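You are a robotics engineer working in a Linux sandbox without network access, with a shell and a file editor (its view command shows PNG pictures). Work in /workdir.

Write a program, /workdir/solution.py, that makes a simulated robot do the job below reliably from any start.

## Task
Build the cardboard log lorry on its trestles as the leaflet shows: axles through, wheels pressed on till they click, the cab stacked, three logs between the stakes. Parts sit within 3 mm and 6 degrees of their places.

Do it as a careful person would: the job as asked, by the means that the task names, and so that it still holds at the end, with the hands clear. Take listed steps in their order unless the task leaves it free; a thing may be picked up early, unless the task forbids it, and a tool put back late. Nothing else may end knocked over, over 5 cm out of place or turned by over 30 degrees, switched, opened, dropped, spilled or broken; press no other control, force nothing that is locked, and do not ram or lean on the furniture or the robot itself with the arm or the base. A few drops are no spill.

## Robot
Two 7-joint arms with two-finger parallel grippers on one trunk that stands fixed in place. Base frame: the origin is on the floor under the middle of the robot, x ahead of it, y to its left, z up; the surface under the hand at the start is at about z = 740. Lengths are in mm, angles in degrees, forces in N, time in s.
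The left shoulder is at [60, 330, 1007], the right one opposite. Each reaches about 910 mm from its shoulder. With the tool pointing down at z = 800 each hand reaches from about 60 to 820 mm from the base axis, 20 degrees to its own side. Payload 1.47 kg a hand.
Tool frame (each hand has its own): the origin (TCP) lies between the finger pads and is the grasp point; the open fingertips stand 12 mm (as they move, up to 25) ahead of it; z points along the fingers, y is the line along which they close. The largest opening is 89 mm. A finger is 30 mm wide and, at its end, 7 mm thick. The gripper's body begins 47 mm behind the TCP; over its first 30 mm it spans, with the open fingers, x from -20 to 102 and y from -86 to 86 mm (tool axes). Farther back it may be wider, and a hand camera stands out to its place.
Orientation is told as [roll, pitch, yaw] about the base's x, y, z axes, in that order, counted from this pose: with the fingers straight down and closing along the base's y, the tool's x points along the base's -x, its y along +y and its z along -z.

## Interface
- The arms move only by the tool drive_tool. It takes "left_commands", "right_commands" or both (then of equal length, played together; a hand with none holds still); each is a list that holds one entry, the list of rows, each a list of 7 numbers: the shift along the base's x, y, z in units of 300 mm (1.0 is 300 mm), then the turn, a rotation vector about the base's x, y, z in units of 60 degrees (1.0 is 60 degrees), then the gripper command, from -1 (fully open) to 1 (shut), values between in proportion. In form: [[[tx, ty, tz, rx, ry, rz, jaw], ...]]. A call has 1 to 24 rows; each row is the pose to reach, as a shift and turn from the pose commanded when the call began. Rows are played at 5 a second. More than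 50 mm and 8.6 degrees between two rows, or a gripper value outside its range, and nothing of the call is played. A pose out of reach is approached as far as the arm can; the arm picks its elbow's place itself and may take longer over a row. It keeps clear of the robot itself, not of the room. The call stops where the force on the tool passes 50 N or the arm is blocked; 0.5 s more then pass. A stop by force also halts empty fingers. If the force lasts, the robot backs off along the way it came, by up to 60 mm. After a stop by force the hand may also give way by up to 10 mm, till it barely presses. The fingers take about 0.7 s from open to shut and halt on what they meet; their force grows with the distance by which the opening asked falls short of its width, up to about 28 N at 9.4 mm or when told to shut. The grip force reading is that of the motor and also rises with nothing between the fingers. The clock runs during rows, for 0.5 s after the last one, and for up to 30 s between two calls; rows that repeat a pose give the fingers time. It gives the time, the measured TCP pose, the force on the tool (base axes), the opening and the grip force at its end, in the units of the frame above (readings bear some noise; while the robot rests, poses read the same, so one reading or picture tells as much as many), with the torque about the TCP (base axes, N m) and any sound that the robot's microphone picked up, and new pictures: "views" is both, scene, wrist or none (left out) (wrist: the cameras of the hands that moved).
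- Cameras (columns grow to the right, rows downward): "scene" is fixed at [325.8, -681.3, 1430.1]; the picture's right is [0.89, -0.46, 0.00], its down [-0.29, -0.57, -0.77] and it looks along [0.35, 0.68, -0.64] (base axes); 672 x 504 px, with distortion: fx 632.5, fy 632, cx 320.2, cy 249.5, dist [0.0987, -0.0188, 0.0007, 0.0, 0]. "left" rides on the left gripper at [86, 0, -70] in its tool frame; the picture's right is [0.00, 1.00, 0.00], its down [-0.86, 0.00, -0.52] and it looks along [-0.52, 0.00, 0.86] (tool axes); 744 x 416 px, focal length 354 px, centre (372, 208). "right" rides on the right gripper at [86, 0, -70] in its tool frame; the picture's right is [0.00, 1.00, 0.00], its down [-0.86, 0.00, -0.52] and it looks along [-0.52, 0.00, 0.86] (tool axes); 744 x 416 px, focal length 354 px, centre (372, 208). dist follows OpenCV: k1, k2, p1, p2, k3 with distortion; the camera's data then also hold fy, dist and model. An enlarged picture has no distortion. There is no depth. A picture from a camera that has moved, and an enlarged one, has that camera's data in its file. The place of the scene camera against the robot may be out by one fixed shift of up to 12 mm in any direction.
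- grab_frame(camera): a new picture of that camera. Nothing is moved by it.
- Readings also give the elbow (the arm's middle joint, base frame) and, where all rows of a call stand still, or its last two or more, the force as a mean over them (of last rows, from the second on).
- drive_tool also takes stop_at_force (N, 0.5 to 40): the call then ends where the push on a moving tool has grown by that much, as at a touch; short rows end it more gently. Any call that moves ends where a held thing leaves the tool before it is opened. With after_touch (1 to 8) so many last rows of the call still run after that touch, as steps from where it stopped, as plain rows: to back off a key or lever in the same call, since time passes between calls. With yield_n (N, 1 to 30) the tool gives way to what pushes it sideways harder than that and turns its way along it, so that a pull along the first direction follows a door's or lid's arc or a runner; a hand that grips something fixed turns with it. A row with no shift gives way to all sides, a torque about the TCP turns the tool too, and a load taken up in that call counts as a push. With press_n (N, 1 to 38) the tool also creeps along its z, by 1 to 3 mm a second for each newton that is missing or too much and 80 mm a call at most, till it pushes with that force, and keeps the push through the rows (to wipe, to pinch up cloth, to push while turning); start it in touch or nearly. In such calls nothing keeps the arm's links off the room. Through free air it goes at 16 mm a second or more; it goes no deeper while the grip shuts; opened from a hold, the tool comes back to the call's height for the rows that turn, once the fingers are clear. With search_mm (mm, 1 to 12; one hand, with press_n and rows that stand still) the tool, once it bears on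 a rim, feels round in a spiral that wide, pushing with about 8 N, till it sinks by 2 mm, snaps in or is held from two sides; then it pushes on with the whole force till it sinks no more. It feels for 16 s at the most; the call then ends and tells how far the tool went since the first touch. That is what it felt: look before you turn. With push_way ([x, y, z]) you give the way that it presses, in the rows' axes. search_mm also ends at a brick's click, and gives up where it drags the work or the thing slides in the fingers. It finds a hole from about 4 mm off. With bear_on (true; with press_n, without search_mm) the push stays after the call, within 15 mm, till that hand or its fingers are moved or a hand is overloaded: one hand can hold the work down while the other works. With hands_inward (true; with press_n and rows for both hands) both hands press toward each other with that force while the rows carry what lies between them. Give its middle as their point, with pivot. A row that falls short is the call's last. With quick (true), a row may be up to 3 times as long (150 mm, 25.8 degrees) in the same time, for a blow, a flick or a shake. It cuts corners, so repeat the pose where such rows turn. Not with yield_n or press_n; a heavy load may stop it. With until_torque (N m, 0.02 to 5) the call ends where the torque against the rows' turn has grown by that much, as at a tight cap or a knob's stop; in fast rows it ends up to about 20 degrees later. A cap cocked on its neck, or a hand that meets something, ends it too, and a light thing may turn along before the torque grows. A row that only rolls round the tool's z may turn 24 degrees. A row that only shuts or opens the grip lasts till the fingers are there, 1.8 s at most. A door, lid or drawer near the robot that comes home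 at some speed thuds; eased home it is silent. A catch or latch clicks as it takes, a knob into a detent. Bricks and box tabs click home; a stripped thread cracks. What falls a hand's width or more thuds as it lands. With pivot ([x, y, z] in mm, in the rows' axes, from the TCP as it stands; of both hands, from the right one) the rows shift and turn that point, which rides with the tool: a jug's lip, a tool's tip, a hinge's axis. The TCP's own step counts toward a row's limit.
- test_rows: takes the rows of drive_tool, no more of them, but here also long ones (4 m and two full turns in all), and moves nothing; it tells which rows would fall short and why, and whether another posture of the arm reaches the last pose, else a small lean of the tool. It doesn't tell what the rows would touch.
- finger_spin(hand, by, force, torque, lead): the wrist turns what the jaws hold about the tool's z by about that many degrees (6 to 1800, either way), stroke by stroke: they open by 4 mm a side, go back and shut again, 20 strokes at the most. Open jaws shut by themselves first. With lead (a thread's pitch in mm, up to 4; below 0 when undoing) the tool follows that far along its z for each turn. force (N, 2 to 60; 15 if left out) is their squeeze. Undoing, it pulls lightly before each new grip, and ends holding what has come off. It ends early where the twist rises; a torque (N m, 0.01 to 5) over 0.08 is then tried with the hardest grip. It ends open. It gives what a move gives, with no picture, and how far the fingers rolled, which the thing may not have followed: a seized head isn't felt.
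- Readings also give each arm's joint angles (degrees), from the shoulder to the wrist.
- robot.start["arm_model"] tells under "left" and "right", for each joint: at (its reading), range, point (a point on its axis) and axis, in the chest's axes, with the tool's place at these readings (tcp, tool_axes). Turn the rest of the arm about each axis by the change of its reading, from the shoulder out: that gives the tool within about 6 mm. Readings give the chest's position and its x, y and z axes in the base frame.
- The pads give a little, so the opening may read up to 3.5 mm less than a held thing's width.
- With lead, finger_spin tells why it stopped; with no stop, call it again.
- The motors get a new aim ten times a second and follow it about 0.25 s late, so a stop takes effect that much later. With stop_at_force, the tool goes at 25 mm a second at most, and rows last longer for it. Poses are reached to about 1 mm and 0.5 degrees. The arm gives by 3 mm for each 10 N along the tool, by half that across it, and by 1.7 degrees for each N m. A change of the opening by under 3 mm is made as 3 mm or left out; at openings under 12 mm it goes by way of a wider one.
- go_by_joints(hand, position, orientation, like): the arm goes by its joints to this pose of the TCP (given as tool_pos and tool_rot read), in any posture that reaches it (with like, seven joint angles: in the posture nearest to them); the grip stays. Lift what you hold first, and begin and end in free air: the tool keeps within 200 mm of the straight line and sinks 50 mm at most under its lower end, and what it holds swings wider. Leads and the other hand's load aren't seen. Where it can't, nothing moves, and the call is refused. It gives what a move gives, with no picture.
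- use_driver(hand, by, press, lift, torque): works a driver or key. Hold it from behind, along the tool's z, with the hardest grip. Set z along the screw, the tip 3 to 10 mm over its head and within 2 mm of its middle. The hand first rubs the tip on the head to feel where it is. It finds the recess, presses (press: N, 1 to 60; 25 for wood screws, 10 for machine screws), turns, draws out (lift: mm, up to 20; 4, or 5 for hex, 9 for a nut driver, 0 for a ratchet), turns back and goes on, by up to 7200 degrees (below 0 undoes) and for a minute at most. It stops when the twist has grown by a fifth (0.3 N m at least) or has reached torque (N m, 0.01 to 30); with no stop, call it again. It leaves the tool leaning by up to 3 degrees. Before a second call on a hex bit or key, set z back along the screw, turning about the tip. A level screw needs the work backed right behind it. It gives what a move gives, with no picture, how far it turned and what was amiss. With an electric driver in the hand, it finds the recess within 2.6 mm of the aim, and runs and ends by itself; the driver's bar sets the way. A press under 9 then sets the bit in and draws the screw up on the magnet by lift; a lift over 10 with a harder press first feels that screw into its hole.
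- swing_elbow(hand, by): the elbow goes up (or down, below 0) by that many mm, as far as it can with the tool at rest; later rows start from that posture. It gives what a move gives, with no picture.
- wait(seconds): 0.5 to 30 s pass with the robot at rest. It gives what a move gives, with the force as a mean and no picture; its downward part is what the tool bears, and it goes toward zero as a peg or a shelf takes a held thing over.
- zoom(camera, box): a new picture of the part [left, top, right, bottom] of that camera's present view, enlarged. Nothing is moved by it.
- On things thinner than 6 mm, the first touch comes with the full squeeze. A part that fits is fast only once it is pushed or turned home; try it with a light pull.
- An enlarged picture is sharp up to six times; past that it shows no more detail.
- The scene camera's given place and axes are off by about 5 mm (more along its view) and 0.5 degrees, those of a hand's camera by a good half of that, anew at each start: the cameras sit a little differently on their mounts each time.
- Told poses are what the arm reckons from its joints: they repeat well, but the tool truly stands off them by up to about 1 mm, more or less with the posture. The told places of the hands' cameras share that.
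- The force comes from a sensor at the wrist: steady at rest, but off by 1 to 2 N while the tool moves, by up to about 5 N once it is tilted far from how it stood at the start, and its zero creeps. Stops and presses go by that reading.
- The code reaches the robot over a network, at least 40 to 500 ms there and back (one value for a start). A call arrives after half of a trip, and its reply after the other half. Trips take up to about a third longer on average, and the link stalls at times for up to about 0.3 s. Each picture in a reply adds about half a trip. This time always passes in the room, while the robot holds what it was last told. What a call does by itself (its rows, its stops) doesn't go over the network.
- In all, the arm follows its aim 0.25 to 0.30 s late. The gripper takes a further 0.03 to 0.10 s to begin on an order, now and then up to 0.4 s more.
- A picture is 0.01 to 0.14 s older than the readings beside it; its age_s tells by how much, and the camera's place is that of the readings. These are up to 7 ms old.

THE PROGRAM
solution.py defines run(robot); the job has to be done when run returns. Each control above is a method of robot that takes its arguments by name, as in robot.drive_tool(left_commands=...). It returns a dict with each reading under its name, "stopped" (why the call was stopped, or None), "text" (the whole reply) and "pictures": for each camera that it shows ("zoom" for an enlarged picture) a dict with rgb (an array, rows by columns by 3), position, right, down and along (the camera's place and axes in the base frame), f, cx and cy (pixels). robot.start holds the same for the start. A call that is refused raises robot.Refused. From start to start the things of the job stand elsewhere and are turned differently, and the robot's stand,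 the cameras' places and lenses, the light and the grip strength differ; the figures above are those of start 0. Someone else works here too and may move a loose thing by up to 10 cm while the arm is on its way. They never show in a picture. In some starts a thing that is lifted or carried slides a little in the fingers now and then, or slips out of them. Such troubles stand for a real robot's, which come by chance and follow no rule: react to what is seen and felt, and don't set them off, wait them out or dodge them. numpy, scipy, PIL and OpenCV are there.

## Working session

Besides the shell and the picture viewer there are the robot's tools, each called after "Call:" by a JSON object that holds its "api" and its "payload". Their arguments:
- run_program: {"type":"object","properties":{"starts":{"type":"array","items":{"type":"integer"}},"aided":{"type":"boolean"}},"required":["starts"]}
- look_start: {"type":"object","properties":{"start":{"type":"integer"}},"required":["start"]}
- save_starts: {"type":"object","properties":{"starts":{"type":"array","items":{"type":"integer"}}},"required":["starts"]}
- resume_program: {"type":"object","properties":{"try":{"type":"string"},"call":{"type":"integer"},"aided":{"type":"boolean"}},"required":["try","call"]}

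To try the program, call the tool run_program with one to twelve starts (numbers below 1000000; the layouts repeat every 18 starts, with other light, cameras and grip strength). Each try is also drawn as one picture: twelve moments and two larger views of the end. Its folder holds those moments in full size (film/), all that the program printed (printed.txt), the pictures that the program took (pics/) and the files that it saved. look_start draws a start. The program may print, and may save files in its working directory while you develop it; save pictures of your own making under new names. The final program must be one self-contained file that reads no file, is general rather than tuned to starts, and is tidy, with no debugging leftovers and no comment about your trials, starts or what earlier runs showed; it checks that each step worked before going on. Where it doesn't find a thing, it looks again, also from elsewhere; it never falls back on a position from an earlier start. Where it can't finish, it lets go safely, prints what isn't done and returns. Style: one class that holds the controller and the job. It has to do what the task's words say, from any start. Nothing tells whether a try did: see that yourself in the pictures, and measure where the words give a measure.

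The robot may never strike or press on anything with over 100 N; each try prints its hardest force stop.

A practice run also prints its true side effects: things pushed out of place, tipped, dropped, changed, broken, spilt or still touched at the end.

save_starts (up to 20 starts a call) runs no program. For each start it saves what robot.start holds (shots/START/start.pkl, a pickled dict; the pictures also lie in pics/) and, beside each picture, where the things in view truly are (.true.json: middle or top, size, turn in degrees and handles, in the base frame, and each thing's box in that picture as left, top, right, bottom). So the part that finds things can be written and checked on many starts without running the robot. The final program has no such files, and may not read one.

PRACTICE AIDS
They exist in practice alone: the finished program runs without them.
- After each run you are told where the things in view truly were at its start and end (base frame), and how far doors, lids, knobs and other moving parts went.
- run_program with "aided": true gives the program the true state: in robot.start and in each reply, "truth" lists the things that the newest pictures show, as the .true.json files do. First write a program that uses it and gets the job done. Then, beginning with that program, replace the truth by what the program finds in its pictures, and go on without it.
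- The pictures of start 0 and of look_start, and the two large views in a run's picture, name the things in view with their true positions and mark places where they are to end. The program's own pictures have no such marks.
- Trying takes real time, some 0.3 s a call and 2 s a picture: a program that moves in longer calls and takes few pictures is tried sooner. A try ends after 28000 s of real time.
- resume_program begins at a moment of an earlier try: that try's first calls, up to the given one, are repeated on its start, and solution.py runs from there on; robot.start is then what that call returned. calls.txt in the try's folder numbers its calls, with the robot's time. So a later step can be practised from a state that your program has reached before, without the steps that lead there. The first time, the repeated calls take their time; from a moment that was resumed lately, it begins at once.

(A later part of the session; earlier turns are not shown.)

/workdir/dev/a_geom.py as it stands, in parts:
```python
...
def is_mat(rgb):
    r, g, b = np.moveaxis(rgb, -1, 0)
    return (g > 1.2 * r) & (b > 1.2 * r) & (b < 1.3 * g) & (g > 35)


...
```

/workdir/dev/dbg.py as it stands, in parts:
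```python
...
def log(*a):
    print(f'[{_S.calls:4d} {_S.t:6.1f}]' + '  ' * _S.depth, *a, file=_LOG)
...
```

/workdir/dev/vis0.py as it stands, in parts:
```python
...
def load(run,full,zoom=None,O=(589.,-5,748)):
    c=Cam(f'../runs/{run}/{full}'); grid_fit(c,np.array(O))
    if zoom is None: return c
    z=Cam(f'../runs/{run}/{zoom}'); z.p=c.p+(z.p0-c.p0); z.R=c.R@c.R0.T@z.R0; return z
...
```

View /workdir/dev/m.jpg

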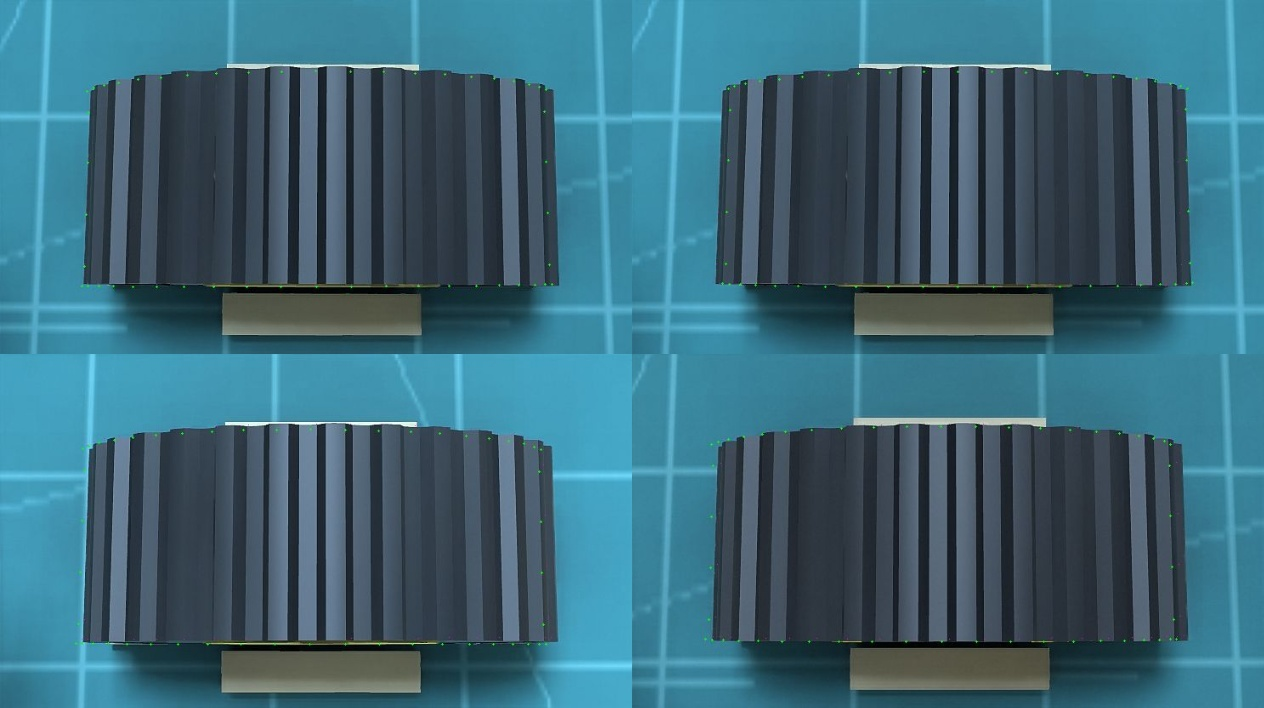

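```bash
cd /workdir/dev; cat > t_cast.py <<'E'
import glob, cv2, numpy as np, re
exec(open('a_geom.py').read())
for d in sorted(glob.glob('../runs/02[79]_*')) + sorted(glob.glob('../runs/025_*')):
    out = []
    for hand in ('left', 'right'):
        ms = []
        for f in sorted(glob.glob(d + f'/pics/*_{hand}.png'))[1:12]:
            rgb = cv2.imread(f)[..., ::-1].astype(np.float32); r, g, b = np.moveaxis(rgb, -1, 0)
            m = is_mat(rgb) & (g > 1.5 * r); ms.append(np.median(rgb[m], axis=0))
        ms = np.array(ms); gr, bg = ms[:, 1] / ms[:, 0], ms[:, 2] / ms[:, 1]
        out.append('%s g/r %.2f±%.2f b/g %.2f±%.2f g %.0f' % (hand[0], gr.mean(), gr.std(), bg.mean(), bg.std(), ms[:, 1].mean()))
    f = sorted(glob.glob(d + '/f*_wheel.jpg'))[0]
    t = cv2.GaussianBlur(cv2.imread(f), (0, 0), 1)[150:300, 200:550, ::-1].astype(np.float32); m = np.median(t.reshape(-1, 3), axis=0)
    print(d[-2:], *out, '| tyre', m, 'g/r %.2f b/g %.2f is_mat %.2f' % (m[1] / m[0], m[2] / m[1], is_mat(t).mean()))
E
python t_cast.py
```

```text
43 l g/r 2.01±0.03 b/g 1.09±0.00 g 142 r g/r 2.07±0.03 b/g 1.15±0.01 g 135 | tyre [74. 78. 89.] g/r 1.05 b/g 1.14 is_mat 0.00
44 l g/r 2.05±0.04 b/g 1.11±0.00 g 125 r g/r 2.00±0.04 b/g 1.10±0.00 g 127 | tyre [62. 61. 67.] g/r 0.98 b/g 1.10 is_mat 0.00
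45 l g/r 2.18±0.05 b/g 1.15±0.00 g 121 r g/r 2.04±0.01 b/g 1.11±0.00 g 116 | tyre [66. 67. 72.] g/r 1.02 b/g 1.07 is_mat 0.00
46 l g/r 1.99±0.04 b/g 1.09±0.00 g 128 r g/r 2.03±0.01 b/g 1.08±0.00 g 125 | tyre [66. 66. 71.] g/r 1.00 b/g 1.08 is_mat 0.00
47 l g/r 2.03±0.04 b/g 1.08±0.00 g 128 r g/r 2.14±0.02 b/g 1.12±0.00 g 114 | tyre [52. 54. 61.] g/r 1.04 b/g 1.13 is_mat 0.00
48 l g/r 2.10±0.05 b/g 1.12±0.00 g 114 r g/r 2.02±0.03 b/g 1.10±0.00 g 128 | tyre [63. 64. 69.] g/r 1.02 b/g 1.08 is_mat 0.00
49 l g/r 2.13±0.03 b/g 1.13±0.00 g 104 r g/r 2.16±0.03 b/g 1.16±0.01 g 125 | tyre [57. 61. 70.] g/r 1.07 b/g 1.15 is_mat 0.00
50 l g/r 2.06±0.04 b/g 1.11±0.00 g 133 r g/r 2.03±0.02 b/g 1.10±0.00 g 146 | tyre [60. 61. 66.] g/r 1.02 b/g 1.08 is_mat 0.00
51 l g/r 1.99±0.03 b/g 1.08±0.00 g 136 r g/r 2.12±0.03 b/g 1.12±0.00 g 114 | tyre [50. 52. 58.] g/r 1.04 b/g 1.12 is_mat 0.00
52 l g/r 2.04±0.03 b/g 1.10±0.00 g 127 r g/r 2.51±0.02 b/g 1.19±0.00 g 135 | tyre [50. 61. 73.] g/r 1.22 b/g 1.20 is_mat 0.88
53 l g/r 2.03±0.04 b/g 1.11±0.00 g 129 r g/r 2.05±0.02 b/g 1.10±0.00 g 133 | tyre [64. 65. 71.] g/r 1.02 b/g 1.09 is_mat 0.00
54 l g/r 1.99±0.03 b/g 1.08±0.00 g 119 r g/r 1.98±0.03 b/g 1.03±0.00 g 132 | tyre [62. 62. 62.] g/r 1.00 b/g 1.00 is_mat 0.00
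55 l g/r 1.96±0.03 b/g 1.06±0.00 g 134 r g/r 2.01±0.03 b/g 1.08±0.00 g 133 | tyre [62. 62. 67.] g/r 1.00 b/g 1.08 is_mat 0.00
56 l g/r 1.98±0.04 b/g 1.09±0.00 g 129 r g/r 1.98±0.03 b/g 1.09±0.01 g 145 | tyre [66. 65. 70.] g/r 0.98 b/g 1.08 is_mat 0.00
57 l g/r 2.05±0.03 b/g 1.09±0.00 g 126 r g/r 2.04±0.03 b/g 1.08±0.00 g 125 | tyre [66. 66. 71.] g/r 1.00 b/g 1.08 is_mat 0.00
58 l g/r 2.06±0.03 b/g 1.10±0.00 g 119 r g/r 2.03±0.02 b/g 1.09±0.00 g 130 | tyre [58. 59. 63.] g/r 1.02 b/g 1.07 is_mat 0.00
59 l g/r 2.04±0.03 b/g 1.08±0.00 g 122 r g/r 2.45±0.02 b/g 1.19±0.00 g 109 | tyre [48. 57. 67.] g/r 1.19 b/g 1.18 is_mat 0.19
60 l g/r 2.00±0.03 b/g 1.10±0.01 g 113 r g/r 1.98±0.02 b/g 1.07±0.00 g 136 | tyre [68. 67. 71.] g/r 0.99 b/g 1.06 is_mat 0.00
14 l g/r 2.05±0.04 b/g 1.10±0.00 g 131 r g/r 2.01±0.03 b/g 1.13±0.00 g 147 | tyre [67. 67. 75.] g/r 1.00 b/g 1.12 is_mat 0.00
40 l g/r 1.92±0.03 b/g 1.08±0.00 g 122 r g/r 2.10±0.02 b/g 1.13±0.00 g 130 | tyre [61. 64. 71.] g/r 1.05 b/g 1.11 is_mat 0.00
42 l g/r 2.02±0.02 b/g 1.09±0.00 g 120 r g/r 2.00±0.02 b/g 1.08±0.00 g 135 | tyre [63. 62. 67.] g/r 0.98 b/g 1.08 is_mat 0.00
```

```bash
cd /workdir/dev; awk '/INSTALL front axle/,/search axle/' ../runs/029_start54/log.txt | cut -c1-185 | grep -av "locate" | head -60
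```

```text
[  21   42.2] ==== INSTALL front axle
[  21   42.2] plan_aside bonnet[114.8 -88.   -0.4]
[  21   42.2] = plan_aside plan(right 0.3 w56 room 12.8 pick y98 l0 put y90 l0) cpu 0.4
[  21   42.2] set_aside bonnet[114.8 -88.   -0.4] plan(right 0.3 w56 room 12.8 pick y98 l0 put y90 l0)
[  21   42.2]   pick bonnet[114.8 -88.   -0.4] plan(right 0.3 w56 room 12.8 pick y98 l0 put y90 l0)
[  22   74.2]     >R6 [116.65 -99.56  77.41] y98 l0 err [0.27 0.38 0.41] F [ 0.2 -0.1  0.5] w 88.7 g 0.1 j 36 57 -32 89   
[  24   74.2]     fit#1 bonnet at [115.32 -88.27   0.09] d [ 0.52 -0.25  0.49] r [-0.05  0.04 -0.19] q 1.00 n 147
[  25   76.0]     >R1 [ 115.64 -100.74   57.03] y98 l0 err [-0.98 -0.21  0.13] F [0.2 0.  0.1] w 64.8 g 0.1 j 37 58 -31 90   
[  26   77.6]     >R5 [117.92 -99.62  33.33] y98 l0 err [0.03 0.33 0.15] F [ 0.1 -0.1  0.3] w 64.8 g 0.1 j 36 60 -30 89 4.0  
[  27   79.2]     >R1 [117.92 -99.82  32.93] y98 l0 err [ 0.03  0.13 -0.25] F [ 0.2 -0.3  0.4] w 55.9 g 16.1 j 36 60 -30 89   
[  28   80.8]     >R5 [117.53 -99.53  51.23] y98 l0 err [-0.35  0.42  0.05] F [-0.   0.  -0.2] w 55.9 g 16.1 j 36 59 -31 90 8.0  
[  28   80.8]   = pick True cpu 0.3
[  28   80.8]   put_back right
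[  28   80.8]     lay_down right [  10. -286.    0.]
[  29   83.5]       >R9 [   9.22 -297.7    83.72] y90 l1 err [-0.78 -0.09  0.49] F [ 0.4  0.  -0.3] w 55.9 g 16.2 j 41 30 -42 77   
[  30   85.7]       >R7 [   9.1  -297.28   55.52] y90 l1 err [-0.9   0.32  6.29] F [ 0.6 -0.5  0.5] w 55.9 g 16.1 j 40 33 -40 75 4.0 stopped in row 7 (right hand): the force on the tool
[  31   86.7]       >R6 [  10.19 -297.08   54.72] y90 l1 err [ 0.19  0.52 21.19] F [ 0.1 -0.2  0.3] w 55.9 g 16.5 j 40 33 -40 75 4.0 stopped in row 2 (right hand): the force on the tool
[  32   88.0]       >R3 [   9.82 -297.6    84.92] y90 l1 err [-0.37 -0.52  0.2 ] F [ 0.2 -0.2 -0.1] w 55.9 g 15.9 j 41 30 -42 77   
[  32   88.0]     = lay_down False cpu 0.1
[  32   88.0]     lay_down right [  34. -310.    0.]
[  32   88.0]     = lay_down False cpu 0.0
[  32   88.0]     lay_down right [  10. -286.    0.]
[  33   88.8]       >R1 [  10.02 -297.8    84.02] y90 l0 err [ 0.02 -0.19  0.79] F [ 0.2 -0.2 -0.2] w 55.9 g 16.6 j 41 29 -42 76   
[  34   91.0]       >R7 [   9.6  -298.18   54.42] y90 l0 err [-0.4  -0.58  5.19] F [ 0.3 -0.2 -0.1] w 55.9 g 16.3 j 39 32 -39 74 4.0 stopped in row 7 (right hand): the force on the tool
[  35   92.2]       >R6 [  10.2  -298.48   53.42] y90 l0 err [ 0.2  -0.88 19.88] F [ 0.2 -0.3 -0.1] w 55.9 g 15.8 j 39 32 -39 74 4.0 stopped in row 3 (right hand): the force on the tool
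[  36   93.4]       >R3 [   9.92 -297.8    83.92] y90 l0 err [-0.28  0.68  0.5 ] F [ 0.3 -0.2 -0.2] w 55.9 g 16.4 j 40 29 -41 76   
[  36   93.4]     = lay_down False cpu 0.0
[  36   93.4]     lay_down right [ -14. -310.    0.]
[  37   96.5]       >R12 [  -2.75 -310.23   83.92] y180 l0 err [-0.36 -0.23  0.69] F [ 0.2 -0.3 -0.1] w 55.9 g 16.7 j 25 22 -25 -7   
[  38   98.5]       >R7 [  -2.98 -309.71   49.52] y180 l0 err [-0.59  0.29  0.29] F [ 0.2 -0.2 -0. ] w 55.9 g 16.0 j 25 26 -25 -9 4.0  
[  39  100.3]       >R5 [  -2.69 -309.6    37.52] y180 l0 err [-0.88  0.69  4.28] F [ 0.2 -0.2  0.4] w 55.9 g 16.9 j 24 28 -24 -10 4.0 stopped in row 5 (right hand): the force on the to
[  40  101.5]       >R3 [  -2.77 -309.52   68.22] y180 l0 err [-0.07  0.08  0.7 ] F [ 0.5  0.  -0.2] w 55.9 g 16.4 j 26 24 -25 -8   
[  40  101.5]     = lay_down False cpu 0.1
[  40  101.5]     lay_down right [  10. -334.    0.]
[  41  104.8]       >R13 [  10.48 -323.3    83.01] y-90 l0 err [ 0.48 -0.9  -0.23] F [ 0.4 -0.1 -0.1] w 55.9 g 16.5 j 8 23 -9 -93   
[  42  106.8]       >R7 [  10.25 -323.08   48.81] y-90 l0 err [ 0.25 -0.68 -0.43] F [ 0.6 -0.3  0.1] w 55.9 g 16.5 j 10 27 -10 -95 4.0  
[  43  108.5]       >R4 [   9.84 -321.47   37.31] y-90 l0 err [0.09 0.24 3.35] F [0.3 0.1 0.3] w 55.9 g 16.6 j 10 28 -10 -94 4.0 stopped in row 4 (right hand): the force on the tool cha
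[  44  109.7]       >R3 [   9.86 -321.89   67.11] y-90 l0 err [ 0.03 -0.42 -0.2 ] F [ 0.3  0.  -0. ] w 55.9 g 16.5 j 10 24 -10 -94   
[  44  109.7]     = lay_down False cpu 0.1
[  45  112.0]     >R14 [  10.04 -321.37   36.71] y-90 l0 err [ 0.2   0.1  36.71] F [ 0.5 -0.1 -0.1] w 55.9 g 16.7 j 9 28 -9 -94 4.0 stopped in row 8 (right hand): the force on the tool 
[  45  112.0]     lose right
[  45  112.0]       let_go right loose
[  46  113.4]         >R1 [  10.14 -321.47   36.71] y-90 l0 err [ 0.1 -0.1 -0. ] F [ 0.5  0.  -0. ] w 59.2 g 0.1 j 9 28 -9 -94   
[  46  113.4]       forget bonnet[  10.1 -333.1    3.5]
[  47  114.8]       >R4 [  10.08 -322.1    82.11] y-90 l0 err [ 0.04 -0.72  0.4 ] F [ 0.3  0.  -0. ] w 59.2 g 0.0 j 9 23 -10 -93   
[  47  114.8] = set_aside False cpu 0.7
[  47  114.8] search axle [  10.09 -333.1     3.52]
```

```bash
cd /workdir/dev; awk '/INSTALL log 3/,/END/' ../runs/029_start53/log.txt | cut -c1-170 | grep -a -A22 "slide_in [lr]" | grep -av "locate\|= \|measure" | head -20; for r in ../runs/02[79]_*; do echo -n "${r: -2}: "; awk '/INSTALL log 3/,/END/' $r/log.txt | grep -a -B1 "= slide_in True" | grep -a ">" | sed 's/.*err \(\[[^]]*\]\) F \(\[[^]]*\]\).*/\1 F\2/' | tr '\n' ' '; grep -a "offset log" $r/log.txt | sed 's/.*\] \([0-9.]*\) mm.*/\1/' | tr '\n' ' '; echo -n " st "; grep -a "offset stake" $r/log.txt | sed 's/.*\] \([0-9.]*\) mm \([0-9.]*\) deg/\2/' | tr '\n' ' '; echo; done
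```

```text
[ 415  615.1]   slide_in left [62.9  3.3 93.8] [ 0. -0.  1.] 20.40 5.00
[ 416  618.0]     >L1 [ 62.86   2.37 123.95] y-180 l10 err [ 0.34 -0.62  0.51] F [-0.2  0.5  0.3] w 19.2 g 10.3 j 34 51 -6 24 4.0  
[ 417  619.0]     >L1 [ 63.26   3.97 119.35] y-180 l10 err [ 0.65  0.07 -0.39] F [-0.6  0.6  0.2] w 19.2 g 10.3 j 33 51 -6 24 4.0  
[ 418  619.9]     >L1 [ 62.36   3.56 117.75] y-180 l10 err [-0.09  0.01  0.56] F [-0.2  0.5  0.3] w 19.2 g 10.0 j 34 51 -6 24 4.0  
[ 419  622.1]     >L7 [ 62.67   3.55 108.45] y-180 l10 err [ 0.03  0.09 -0.57] F [-0.7  0.8  0.3] w 19.2 g 10.3 j 34 52 -6 24 8.0  
[ 420  623.6]     >L4 [63.18  3.13 94.95] y-180 l10 err [ 0.55 -0.35  1.33] F [-0.8  0.2  1.5] w 19.2 g 9.6 j 34 52 -6 24 8.0  
[ 420  623.6]   sits_firm left [62.9  3.3 93.8]
[ 423  623.6]       fit#72 held log at [63.   -0.3  72.87] d [ 0.29 -0.02 -0.12] r [ 0.02  0.   -0.03] q 0.91 n 89 0.4s
[ 423  623.6]       fit#73 chassis at [24.64 -0.4  -0.09] d [ 0.17 -0.15 -0.09] r [0.03 0.03 0.06] q 0.79 n 135
[ 423  623.6]   let_go left fitted
[ 424  626.9]     >L1 [63.04  3.48 93.23] y-180 l10 err [ 0.45 -0.25  0.13] F [-0.6  0.7  0.4] w 22.8 g 0.1 j 34 52 -6 24   
[ 425  628.6]   >L5 [ 62.7    3.4  135.13] y-180 l10 err [ 0.09 -0.29  0.03] F [-0.4  0.4  0.2] w 22.8 g 0.1 j 33 50 -6 25   
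[ 425  628.6] check left log 3
[ 427  628.6]   fit#74 chassis at [24.53 -0.34 -0.1 ] d [-0.11  0.05 -0.1 ] r [0.03 0.06 0.09] q 0.78 n 158
[ 429  628.6]   fit#75 log at [62.73 -0.87 71.07] d [ 0.14 -0.41 -0.69] r [-0.   -0.09 -0.22] q 0.85 n 82
[ 429  628.6]   offset log [-0.41 -0.14 -0.69] 0.81 mm 0.2 deg
[ 429  628.6] park left
43: [ 0.86 -0.04  0.21] F[-0.5 -0.3  1.6] 0.69 1.53 1.42  st 0.6 0.6 0.5 0.3 
44: [-0.25 -0.33 -0.08] F[ 0.1 -0.4  0.7] 0.42 1.76 1.54  st 0.6 0.6 0.5 0.3 
45: [ 0.64 -0.34 -0.01] F[ 0.4 -0.  -0.3] 0.52 0.66 1.02  st 0.8 0.5 0.6 0.6 
46: [ 0.79 -0.18  0.35] F[0.2 0.2 1. ] 0.40 2.01 1.04  st 0.6 0.5 0.7 0.3 
47: [-0.    0.58  1.03] F[ 0.5 -0.6  0.1] 0.66 2.32 1.34  st 0.3 0.4 0.5 0.3 
48: [-0.35 -0.49  0.28] F[0.1 0.1 1. ] 1.59 2.38 1.93  st 0.1 0.5 0.4 0.2 
49: [-0.08 -0.02  0.34] F[-0.4 -0.2 -0.3] 0.33 2.42 1.71  st 0.3 0.2 0.1 0.4 
50: [-1.08 -0.18 -1.2 ] F[-0.8 -0.9 -0. ] 1.38 0.32 1.21  st 0.3 0.0 0.5 0.2 
51: [-0.04  0.98 -1.15] F[ 0.1  0.3 -0. ] 1.42 0.84 0.94  st 0.2 0.1 0.5 0.3 
52:  st 
53: [ 0.55 -0.35  1.33] F[-0.8  0.2  1.5] 1.30 2.41 0.81  st 0.5 0.5 0.1 0.2 
54: [ 0.1  -0.25  0.76] F[ 0.2  0.4 -0.1] 0.62 1.41 2.37  st 0.3 0.3 0.1 0.3 
55: [ 0.21 -1.34  0.45] F[ 0.1 -0.1  0.3] 0.36 2.27 1.89  st 0.5 0.2 0.5 0.5 
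56: [ 0.31 -0.8  -0.3 ] F[-0.1  0.3  0.1] 0.76 1.64 1.37  st 0.3 0.1 0.2 0.4 
57: [ 0.34 -0.63  0.39] F[0.1 0.1 0.2] 1.57 1.33 1.64  st 0.8 0.9 1.0 0.8 
58: [ 0.35 -0.02  0.67] F[-0.2 -0.2  0.3] 0.77 1.77 1.34  st 0.6 0.7 1.5 0.5 
59: [ 0.3  -0.07  0.73] F[-0.2 -0.2  0.3] 1.41 2.43 1.92  st 0.5 0.0 0.1 0.0 
60: [-0.28  0.   -0.05] F[ 0.3 -0.7  0. ] 0.50 0.27 0.75  st 0.6 0.6 0.4 0.6 
```

```bash
cd /workdir/dev; python - <<'E'
import json, glob
f = sorted(glob.glob('../shots/*/pics/*scene.true.json') + glob.glob('../shots/*/*scene*.true.json'))[:1]; print(f)
t = json.load(open(f[0])); t = t if isinstance(t, list) else t.get('things', t)
print([x for x in t if 'log' in str(x.get('name'))][:2]); print(sorted(set(k for x in t for k in x)), sorted(set(x.get('name') for x in t)))
print(open('../start0/pics/000_scene.json').read()[:700])
E
awk '/INSTALL log 1/,/INSTALL log 3/' ../runs/029_start49/log.txt | cut -c1-150 | grep -a "pick log\|slide_in [lr]\|held log\|offset\|w 2[23]\.\| 8.0 " | grep -av "^.\{16\}  >L5 \[-72"
```

```text
['../shots/0/pics/000_scene.true.json']
[{'name': 'log', 'centre': [517.0, 295.0, 761.0], 'size': [20.0, 20.0, 110.0], 'yaw': -90.0, 'tilt': 90, 'foot_top_z': [751.0, 771.0], 'box': [143, 194, 173, 213]}, {'name': 'log', 'centre': [517.0, 230.0, 761.0], 'size': [20.0, 20.0, 110.0], 'yaw': -90.0, 'tilt': 90, 'foot_top_z': [751.0, 771.0], 'box': [153, 204, 218, 232]}]
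['box', 'centre', 'foot_top_z', 'name', 'size', 'tilt', 'yaw'] ['bonnet', 'cab roof', 'log', 'lorry chassis', 'stake', 'wheel', 'wheel axle', 'window block']
{"position": [325.8, -681.3, 1430.1], "right": [0.8902, -0.4555, 0.0], "down": [-0.2911, -0.5688, -0.7692], "along": [0.3504, 0.6848, -0.639], "f": 632.5, "cx": 320.2, "cy": 249.5, "fy": 632.0, "dist": [0.0987, -0.0188, 0.0007, 0.0, 0], "model": "radial", "age_s": 0.028}
[ 356  631.6] pick log[-72.1 170.   12.9] plan(left 1.8 w20 room 9.2 pick y180 l0 put y-180 l0)
[ 363  648.5]   >L1 [-72.53 170.74  33.57] y-180 l0 err [-0.06  0.41 -0.24] F [-0.5  0.1 -0.6] w 19.5 g 8.0 j 25 20 -5 17   
[ 364  650.4]   >L5 [-71.93 170.2   51.97] y-180 l0 err [ 0.53 -0.13  0.16] F [-0.2  0.3 -1. ] w 19.5 g 7.0 j 25 18 -5 18 8.0  
[ 372  667.3]     fit#56 held log at [ 63.31 -10.53 105.19] d [-0.44 -0.12 -0.28] r [ 0.16 -0.05  0.16] q 0.91 n 89 0.4s
[ 372  667.3]   slide_in left [ 63.6 -11.   75.3] [-0.  0.  1.] 37.50 5.00
[ 376  676.3]     >L7 [ 64.02 -10.74 108.31] y-180 l0 err [0.15 0.28 0.46] F [-0.3  0.  -0.8] w 19.1 g 7.2 j 32 52 -4 28 8.0  
[ 377  679.1]     >L9 [ 63.68 -11.12  74.91] y-180 l0 err [-0.25 -0.05 -0.44] F [-0.4 -0.1 -1. ] w 19.1 g 7.1 j 32 53 -4 28 8.0  
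[ 380  679.1]       fit#58 held log at [ 63.62 -10.79  55.09] d [-0.07 -0.01 -0.01] r [ 0.01 -0.02 -0.  ] q 0.82 n 69 0.4s
[ 381  683.5]     >L1 [ 63.82 -10.83  75.41] y-180 l0 err [-0.15 -0.05 -0.14] F [-0.3 -0.2 -0.8] w 22.6 g 0.1 j 32 53 -4 28   
[ 382  685.5]   >L5 [ 64.3  -10.77 117.71] y-180 l0 err [ 0.41 -0.05  0.16] F [-0.3  0.  -1.2] w 22.6 g 0.1 j 32 51 -4 29   
[ 386  685.5]   offset log [-0.24  0.06  0.21] 0.33 mm 0.2 deg
[ 386  685.5] pick log[-72.  235.1  13. ] plan(left 3.3 w20 room 9.3 pick y180 l0 put y180 l10)
[ 393  701.1]   >L5 [-72.66 235.04  52.05] y-180 l0 err [-0.22 -0.04  0.39] F [-0.4  0.  -1. ] w 19.1 g 7.4 j 21 15 -8 10 8.0  
[ 394  705.4]   >L11 [ 63.14  19.54 122.99] y-180 l30 err [ 0.03 -0.48  0.29] F [-0.8  0.  -1.3] w 19.1 g 8.0 j 19 38 2 -0   
[ 398  708.0]     fit#68 held log at [ 62.72   9.37 105.03] d [-0.32 -0.04  0.55] r [ 0.05 -0.36  0.14] q 0.91 n 96 0.4s
[ 398  708.0]   slide_in left [63.3 20.4 82.2] [-0. -0.  1.] 29.00 5.00
[ 400  714.3]     >L1 [ 63.42  20.93 116.67] y-180 l30 err [-0.35  0.01 -0.67] F [-0.3 -0.3 -0.6] w 19.1 g 8.0 j 19 38 3 -1 4.0  
[ 402  717.8]     >L7 [ 63.59  19.93 106.66] y-180 l30 err [-0.06 -0.56  0.32] F [-0.3 -0.1 -1.1] w 19.1 g 7.8 j 19 39 3 -2 8.0  
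[ 403  720.2]     >L7 [63.1  20.23 81.37] y-180 l30 err [-0.55 -0.28 -0.98] F [-0.5 -0.  -0.8] w 19.1 g 8.0 j 18 41 4 -4 8.0  
[ 406  720.2]       fit#70 held log at [63.73  9.94 63.85] d [-0.21  0.03 -0.38] r [-0.04  0.04 -0.04] q 0.92 n 59 0.3s
[ 407  724.3]     >L1 [63.58 20.48 82.52] y-180 l30 err [-0.45 -0.18 -0.38] F [-0.3  0.1 -0.8] w 22.6 g 0.0 j 18 41 4 -3   
[ 408  726.3]   >L5 [ 63.54  20.64 125.32] y-180 l30 err [-0.5   0.02  0.42] F [-0.9  0.1 -1.3] w 22.6 g 0.0 j 18 37 3 -0   
[ 412  726.3]   offset log [-2.37 -0.31  0.35] 2.42 mm 0.2 deg
```

View /workdir/runs/029_start49/film.png

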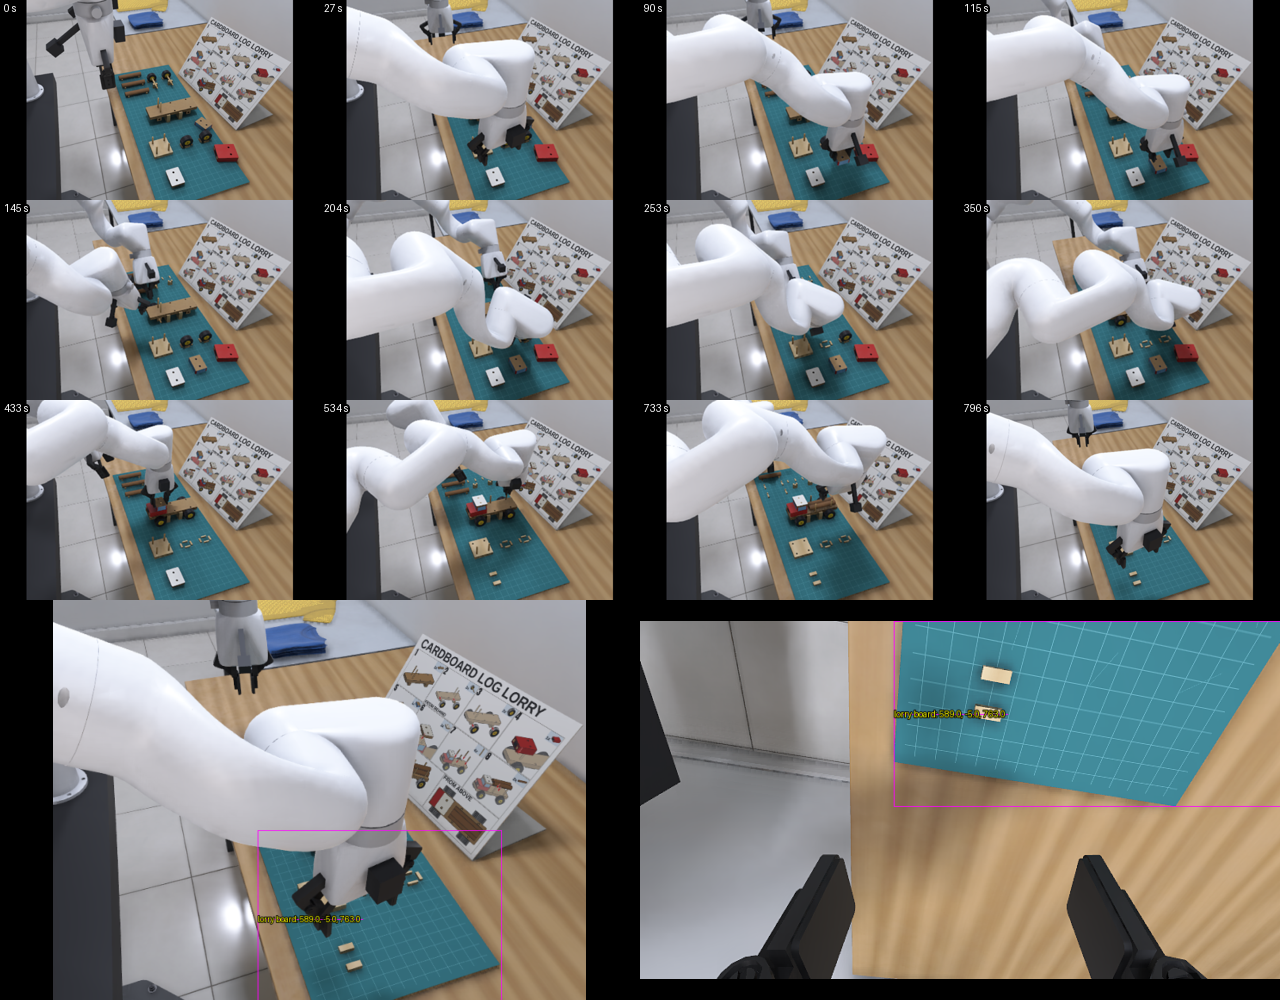

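```bash
cd /workdir/dev; cat > lo.py <<'E'
import re, glob, sys
for d in sorted(sum((glob.glob('/workdir/runs/%s*' % a) for a in sys.argv[1:]), [])):
    s = open(d + '/log.txt', errors='ignore').read(); out = []
    for k in (1, 2, 3):
        b = [x for x in s.split('==== INSTALL ') if x.startswith('log %d' % k)]
        if not b: continue
        b = b[0].split('END cpu')[0]
        held = re.findall(r'held log at \[ *([-\d.]+) +([-\d.]+) +([-\d.]+) *\]', b); lean = re.findall(r'let_go (\w)\w+ fitted\n.*? y(-?\d+) l(\d+)', b)
        off = re.findall(r'offset log \[ *([-\d.]+) +([-\d.]+) +([-\d.]+) *\]', b)
        if held and lean and off: out.append('%s y%s l%s rel(%.1f %.1f) -> dy %s dz %s' % (*lean[-1], float(held[-1][1]), float(held[-1][2]) - 44.8, off[-1][0], off[-1][2]))
    if out: print(d[-2:], ' | '.join(out))
E
python lo.py 025 027 029
```

```text
14 l y179 l10 rel(-10.6 10.6) -> dy -1.21 dz 0.51 | l y179 l40 rel(10.5 16.3) -> dy -0.13 dz -1.14 | l y179 l10 rel(-0.6 27.9) -> dy -0.46 dz 0.11
40 l y179 l1 rel(-11.3 10.8) -> dy -0.61 dz 0.31 | l y180 l30 rel(10.3 19.0) -> dy 0.15 dz 0.23 | l y180 l0 rel(-0.6 27.9) -> dy -0.54 dz -0.18
42 l y179 l1 rel(-11.5 10.5) -> dy -0.73 dz 0.29 | l y179 l30 rel(9.2 19.2) -> dy -2.34 dz 0.29 | l y179 l0 rel(-1.4 27.5) -> dy -1.34 dz 0.39
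43 l y-180 l0 rel(-10.2 10.4) -> dy -0.59 dz 0.32 | l y-180 l40 rel(11.2 16.1) -> dy -1.37 dz 0.35 | l y-179 l0 rel(0.2 27.2) -> dy -1. dz 0.95
44 l y180 l0 rel(-10.7 10.5) -> dy -0.33 dz 0.21 | l y180 l30 rel(9.9 19.4) -> dy -1.53 dz 0.43 | l y180 l1 rel(-0.3 27.3) -> dy -1.01 dz 0.44
45 l y180 l0 rel(-10.2 10.2) -> dy 0.21 dz 0.42 | l y180 l40 rel(10.0 14.0) -> dy -0.62 dz 0.21 | l y180 l0 rel(0.1 33.2) -> dy -0.27 dz 0.35
46 l y-180 l0 rel(-10.7 11.1) -> dy -0.23 dz 0.25 | l y-180 l40 rel(10.8 16.5) -> dy -1.92 dz 0.53 | l y-180 l0 rel(-0.6 27.4) -> dy -0.86 dz 0.56
47 l y-180 l0 rel(-9.7 10.6) -> dy 0.29 dz 0.18 | l y-180 l30 rel(11.0 18.3) -> dy -2.21 dz 0.49 | l y-180 l0 rel(0.8 27.9) -> dy -1.21 dz 0.46
48 l y180 l10 rel(-10.1 10.8) -> dy -1.53 dz 0.44 | l y-180 l30 rel(10.7 15.9) -> dy -2.29 dz 0.36 | l y180 l0 rel(-0.7 27.5) -> dy -1.91 dz 0.25
49 l y-180 l0 rel(-10.8 10.3) -> dy -0.24 dz 0.21 | l y-180 l30 rel(9.9 19.1) -> dy -2.37 dz 0.35 | l y-180 l0 rel(-0.5 27.7) -> dy -1.63 dz 0.27
50 l y180 l10 rel(-10.4 10.8) -> dy -1.33 dz 0.32 | l y-180 l40 rel(10.0 16.0) -> dy -0.13 dz 0.28 | l y180 l1 rel(-0.5 27.3) -> dy -0.94 dz -0.16
51 l y-180 l10 rel(-10.7 10.4) -> dy -1.35 dz 0.39 | l y-180 l40 rel(9.9 16.3) -> dy -0.01 dz 0.5 | l y-180 l10 rel(-0.2 29.3) -> dy -0.54 dz -0.52
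53 l y180 l10 rel(-10.9 11.2) -> dy -1.22 dz 0.33 | l y-180 l40 rel(10.6 15.9) -> dy -2.4 dz 0.25 | l y-180 l10 rel(-0.3 28.1) -> dy -0.41 dz -0.69
54 l y179 l0 rel(-11.0 10.1) -> dy -0.39 dz 0.33 | l y180 l40 rel(9.9 16.2) -> dy -0.97 dz -0.97 | l y180 l0 rel(-0.8 27.8) -> dy -2.29 dz 0.42
55 l y180 l1 rel(-10.1 10.3) -> dy -0. dz 0.2 | l y-180 l30 rel(10.5 18.9) -> dy -2.25 dz 0.25 | l y-180 l0 rel(-0.5 28.0) -> dy -1.84 dz 0.44
56 l y180 l0 rel(-9.9 10.9) -> dy -0.23 dz 0.18 | l y-180 l40 rel(11.8 15.9) -> dy -1.54 dz 0.51 | l y-180 l0 rel(0.2 27.8) -> dy -1.1 dz 0.66
57 l y-180 l0 rel(-10.7 10.8) -> dy -1.11 dz 1.1 | l y180 l40 rel(10.5 16.0) -> dy -1.05 dz 0.48 | l y-180 l0 rel(-0.7 27.6) -> dy -1.62 dz 0.2
58 l y179 l0 rel(-10.8 10.2) -> dy -0.69 dz 0.3 | l y179 l30 rel(10.4 19.3) -> dy -1.72 dz 0.29 | l y179 l0 rel(-0.1 27.6) -> dy -1.3 dz 0.32
59 l y180 l20 rel(-10.7 12.0) -> dy -1.39 dz 0.18 | l y-180 l40 rel(10.1 15.9) -> dy -2.42 dz 0.23 | l y-180 l20 rel(-0.4 31.2) -> dy -1.89 dz 0.34
60 l y180 l1 rel(-10.7 10.7) -> dy -0.4 dz 0.29 | l y180 l30 rel(9.7 18.5) -> dy 0.04 dz 0.22 | l y179 l0 rel(-0.9 27.5) -> dy -0.44 dz -0.01
```

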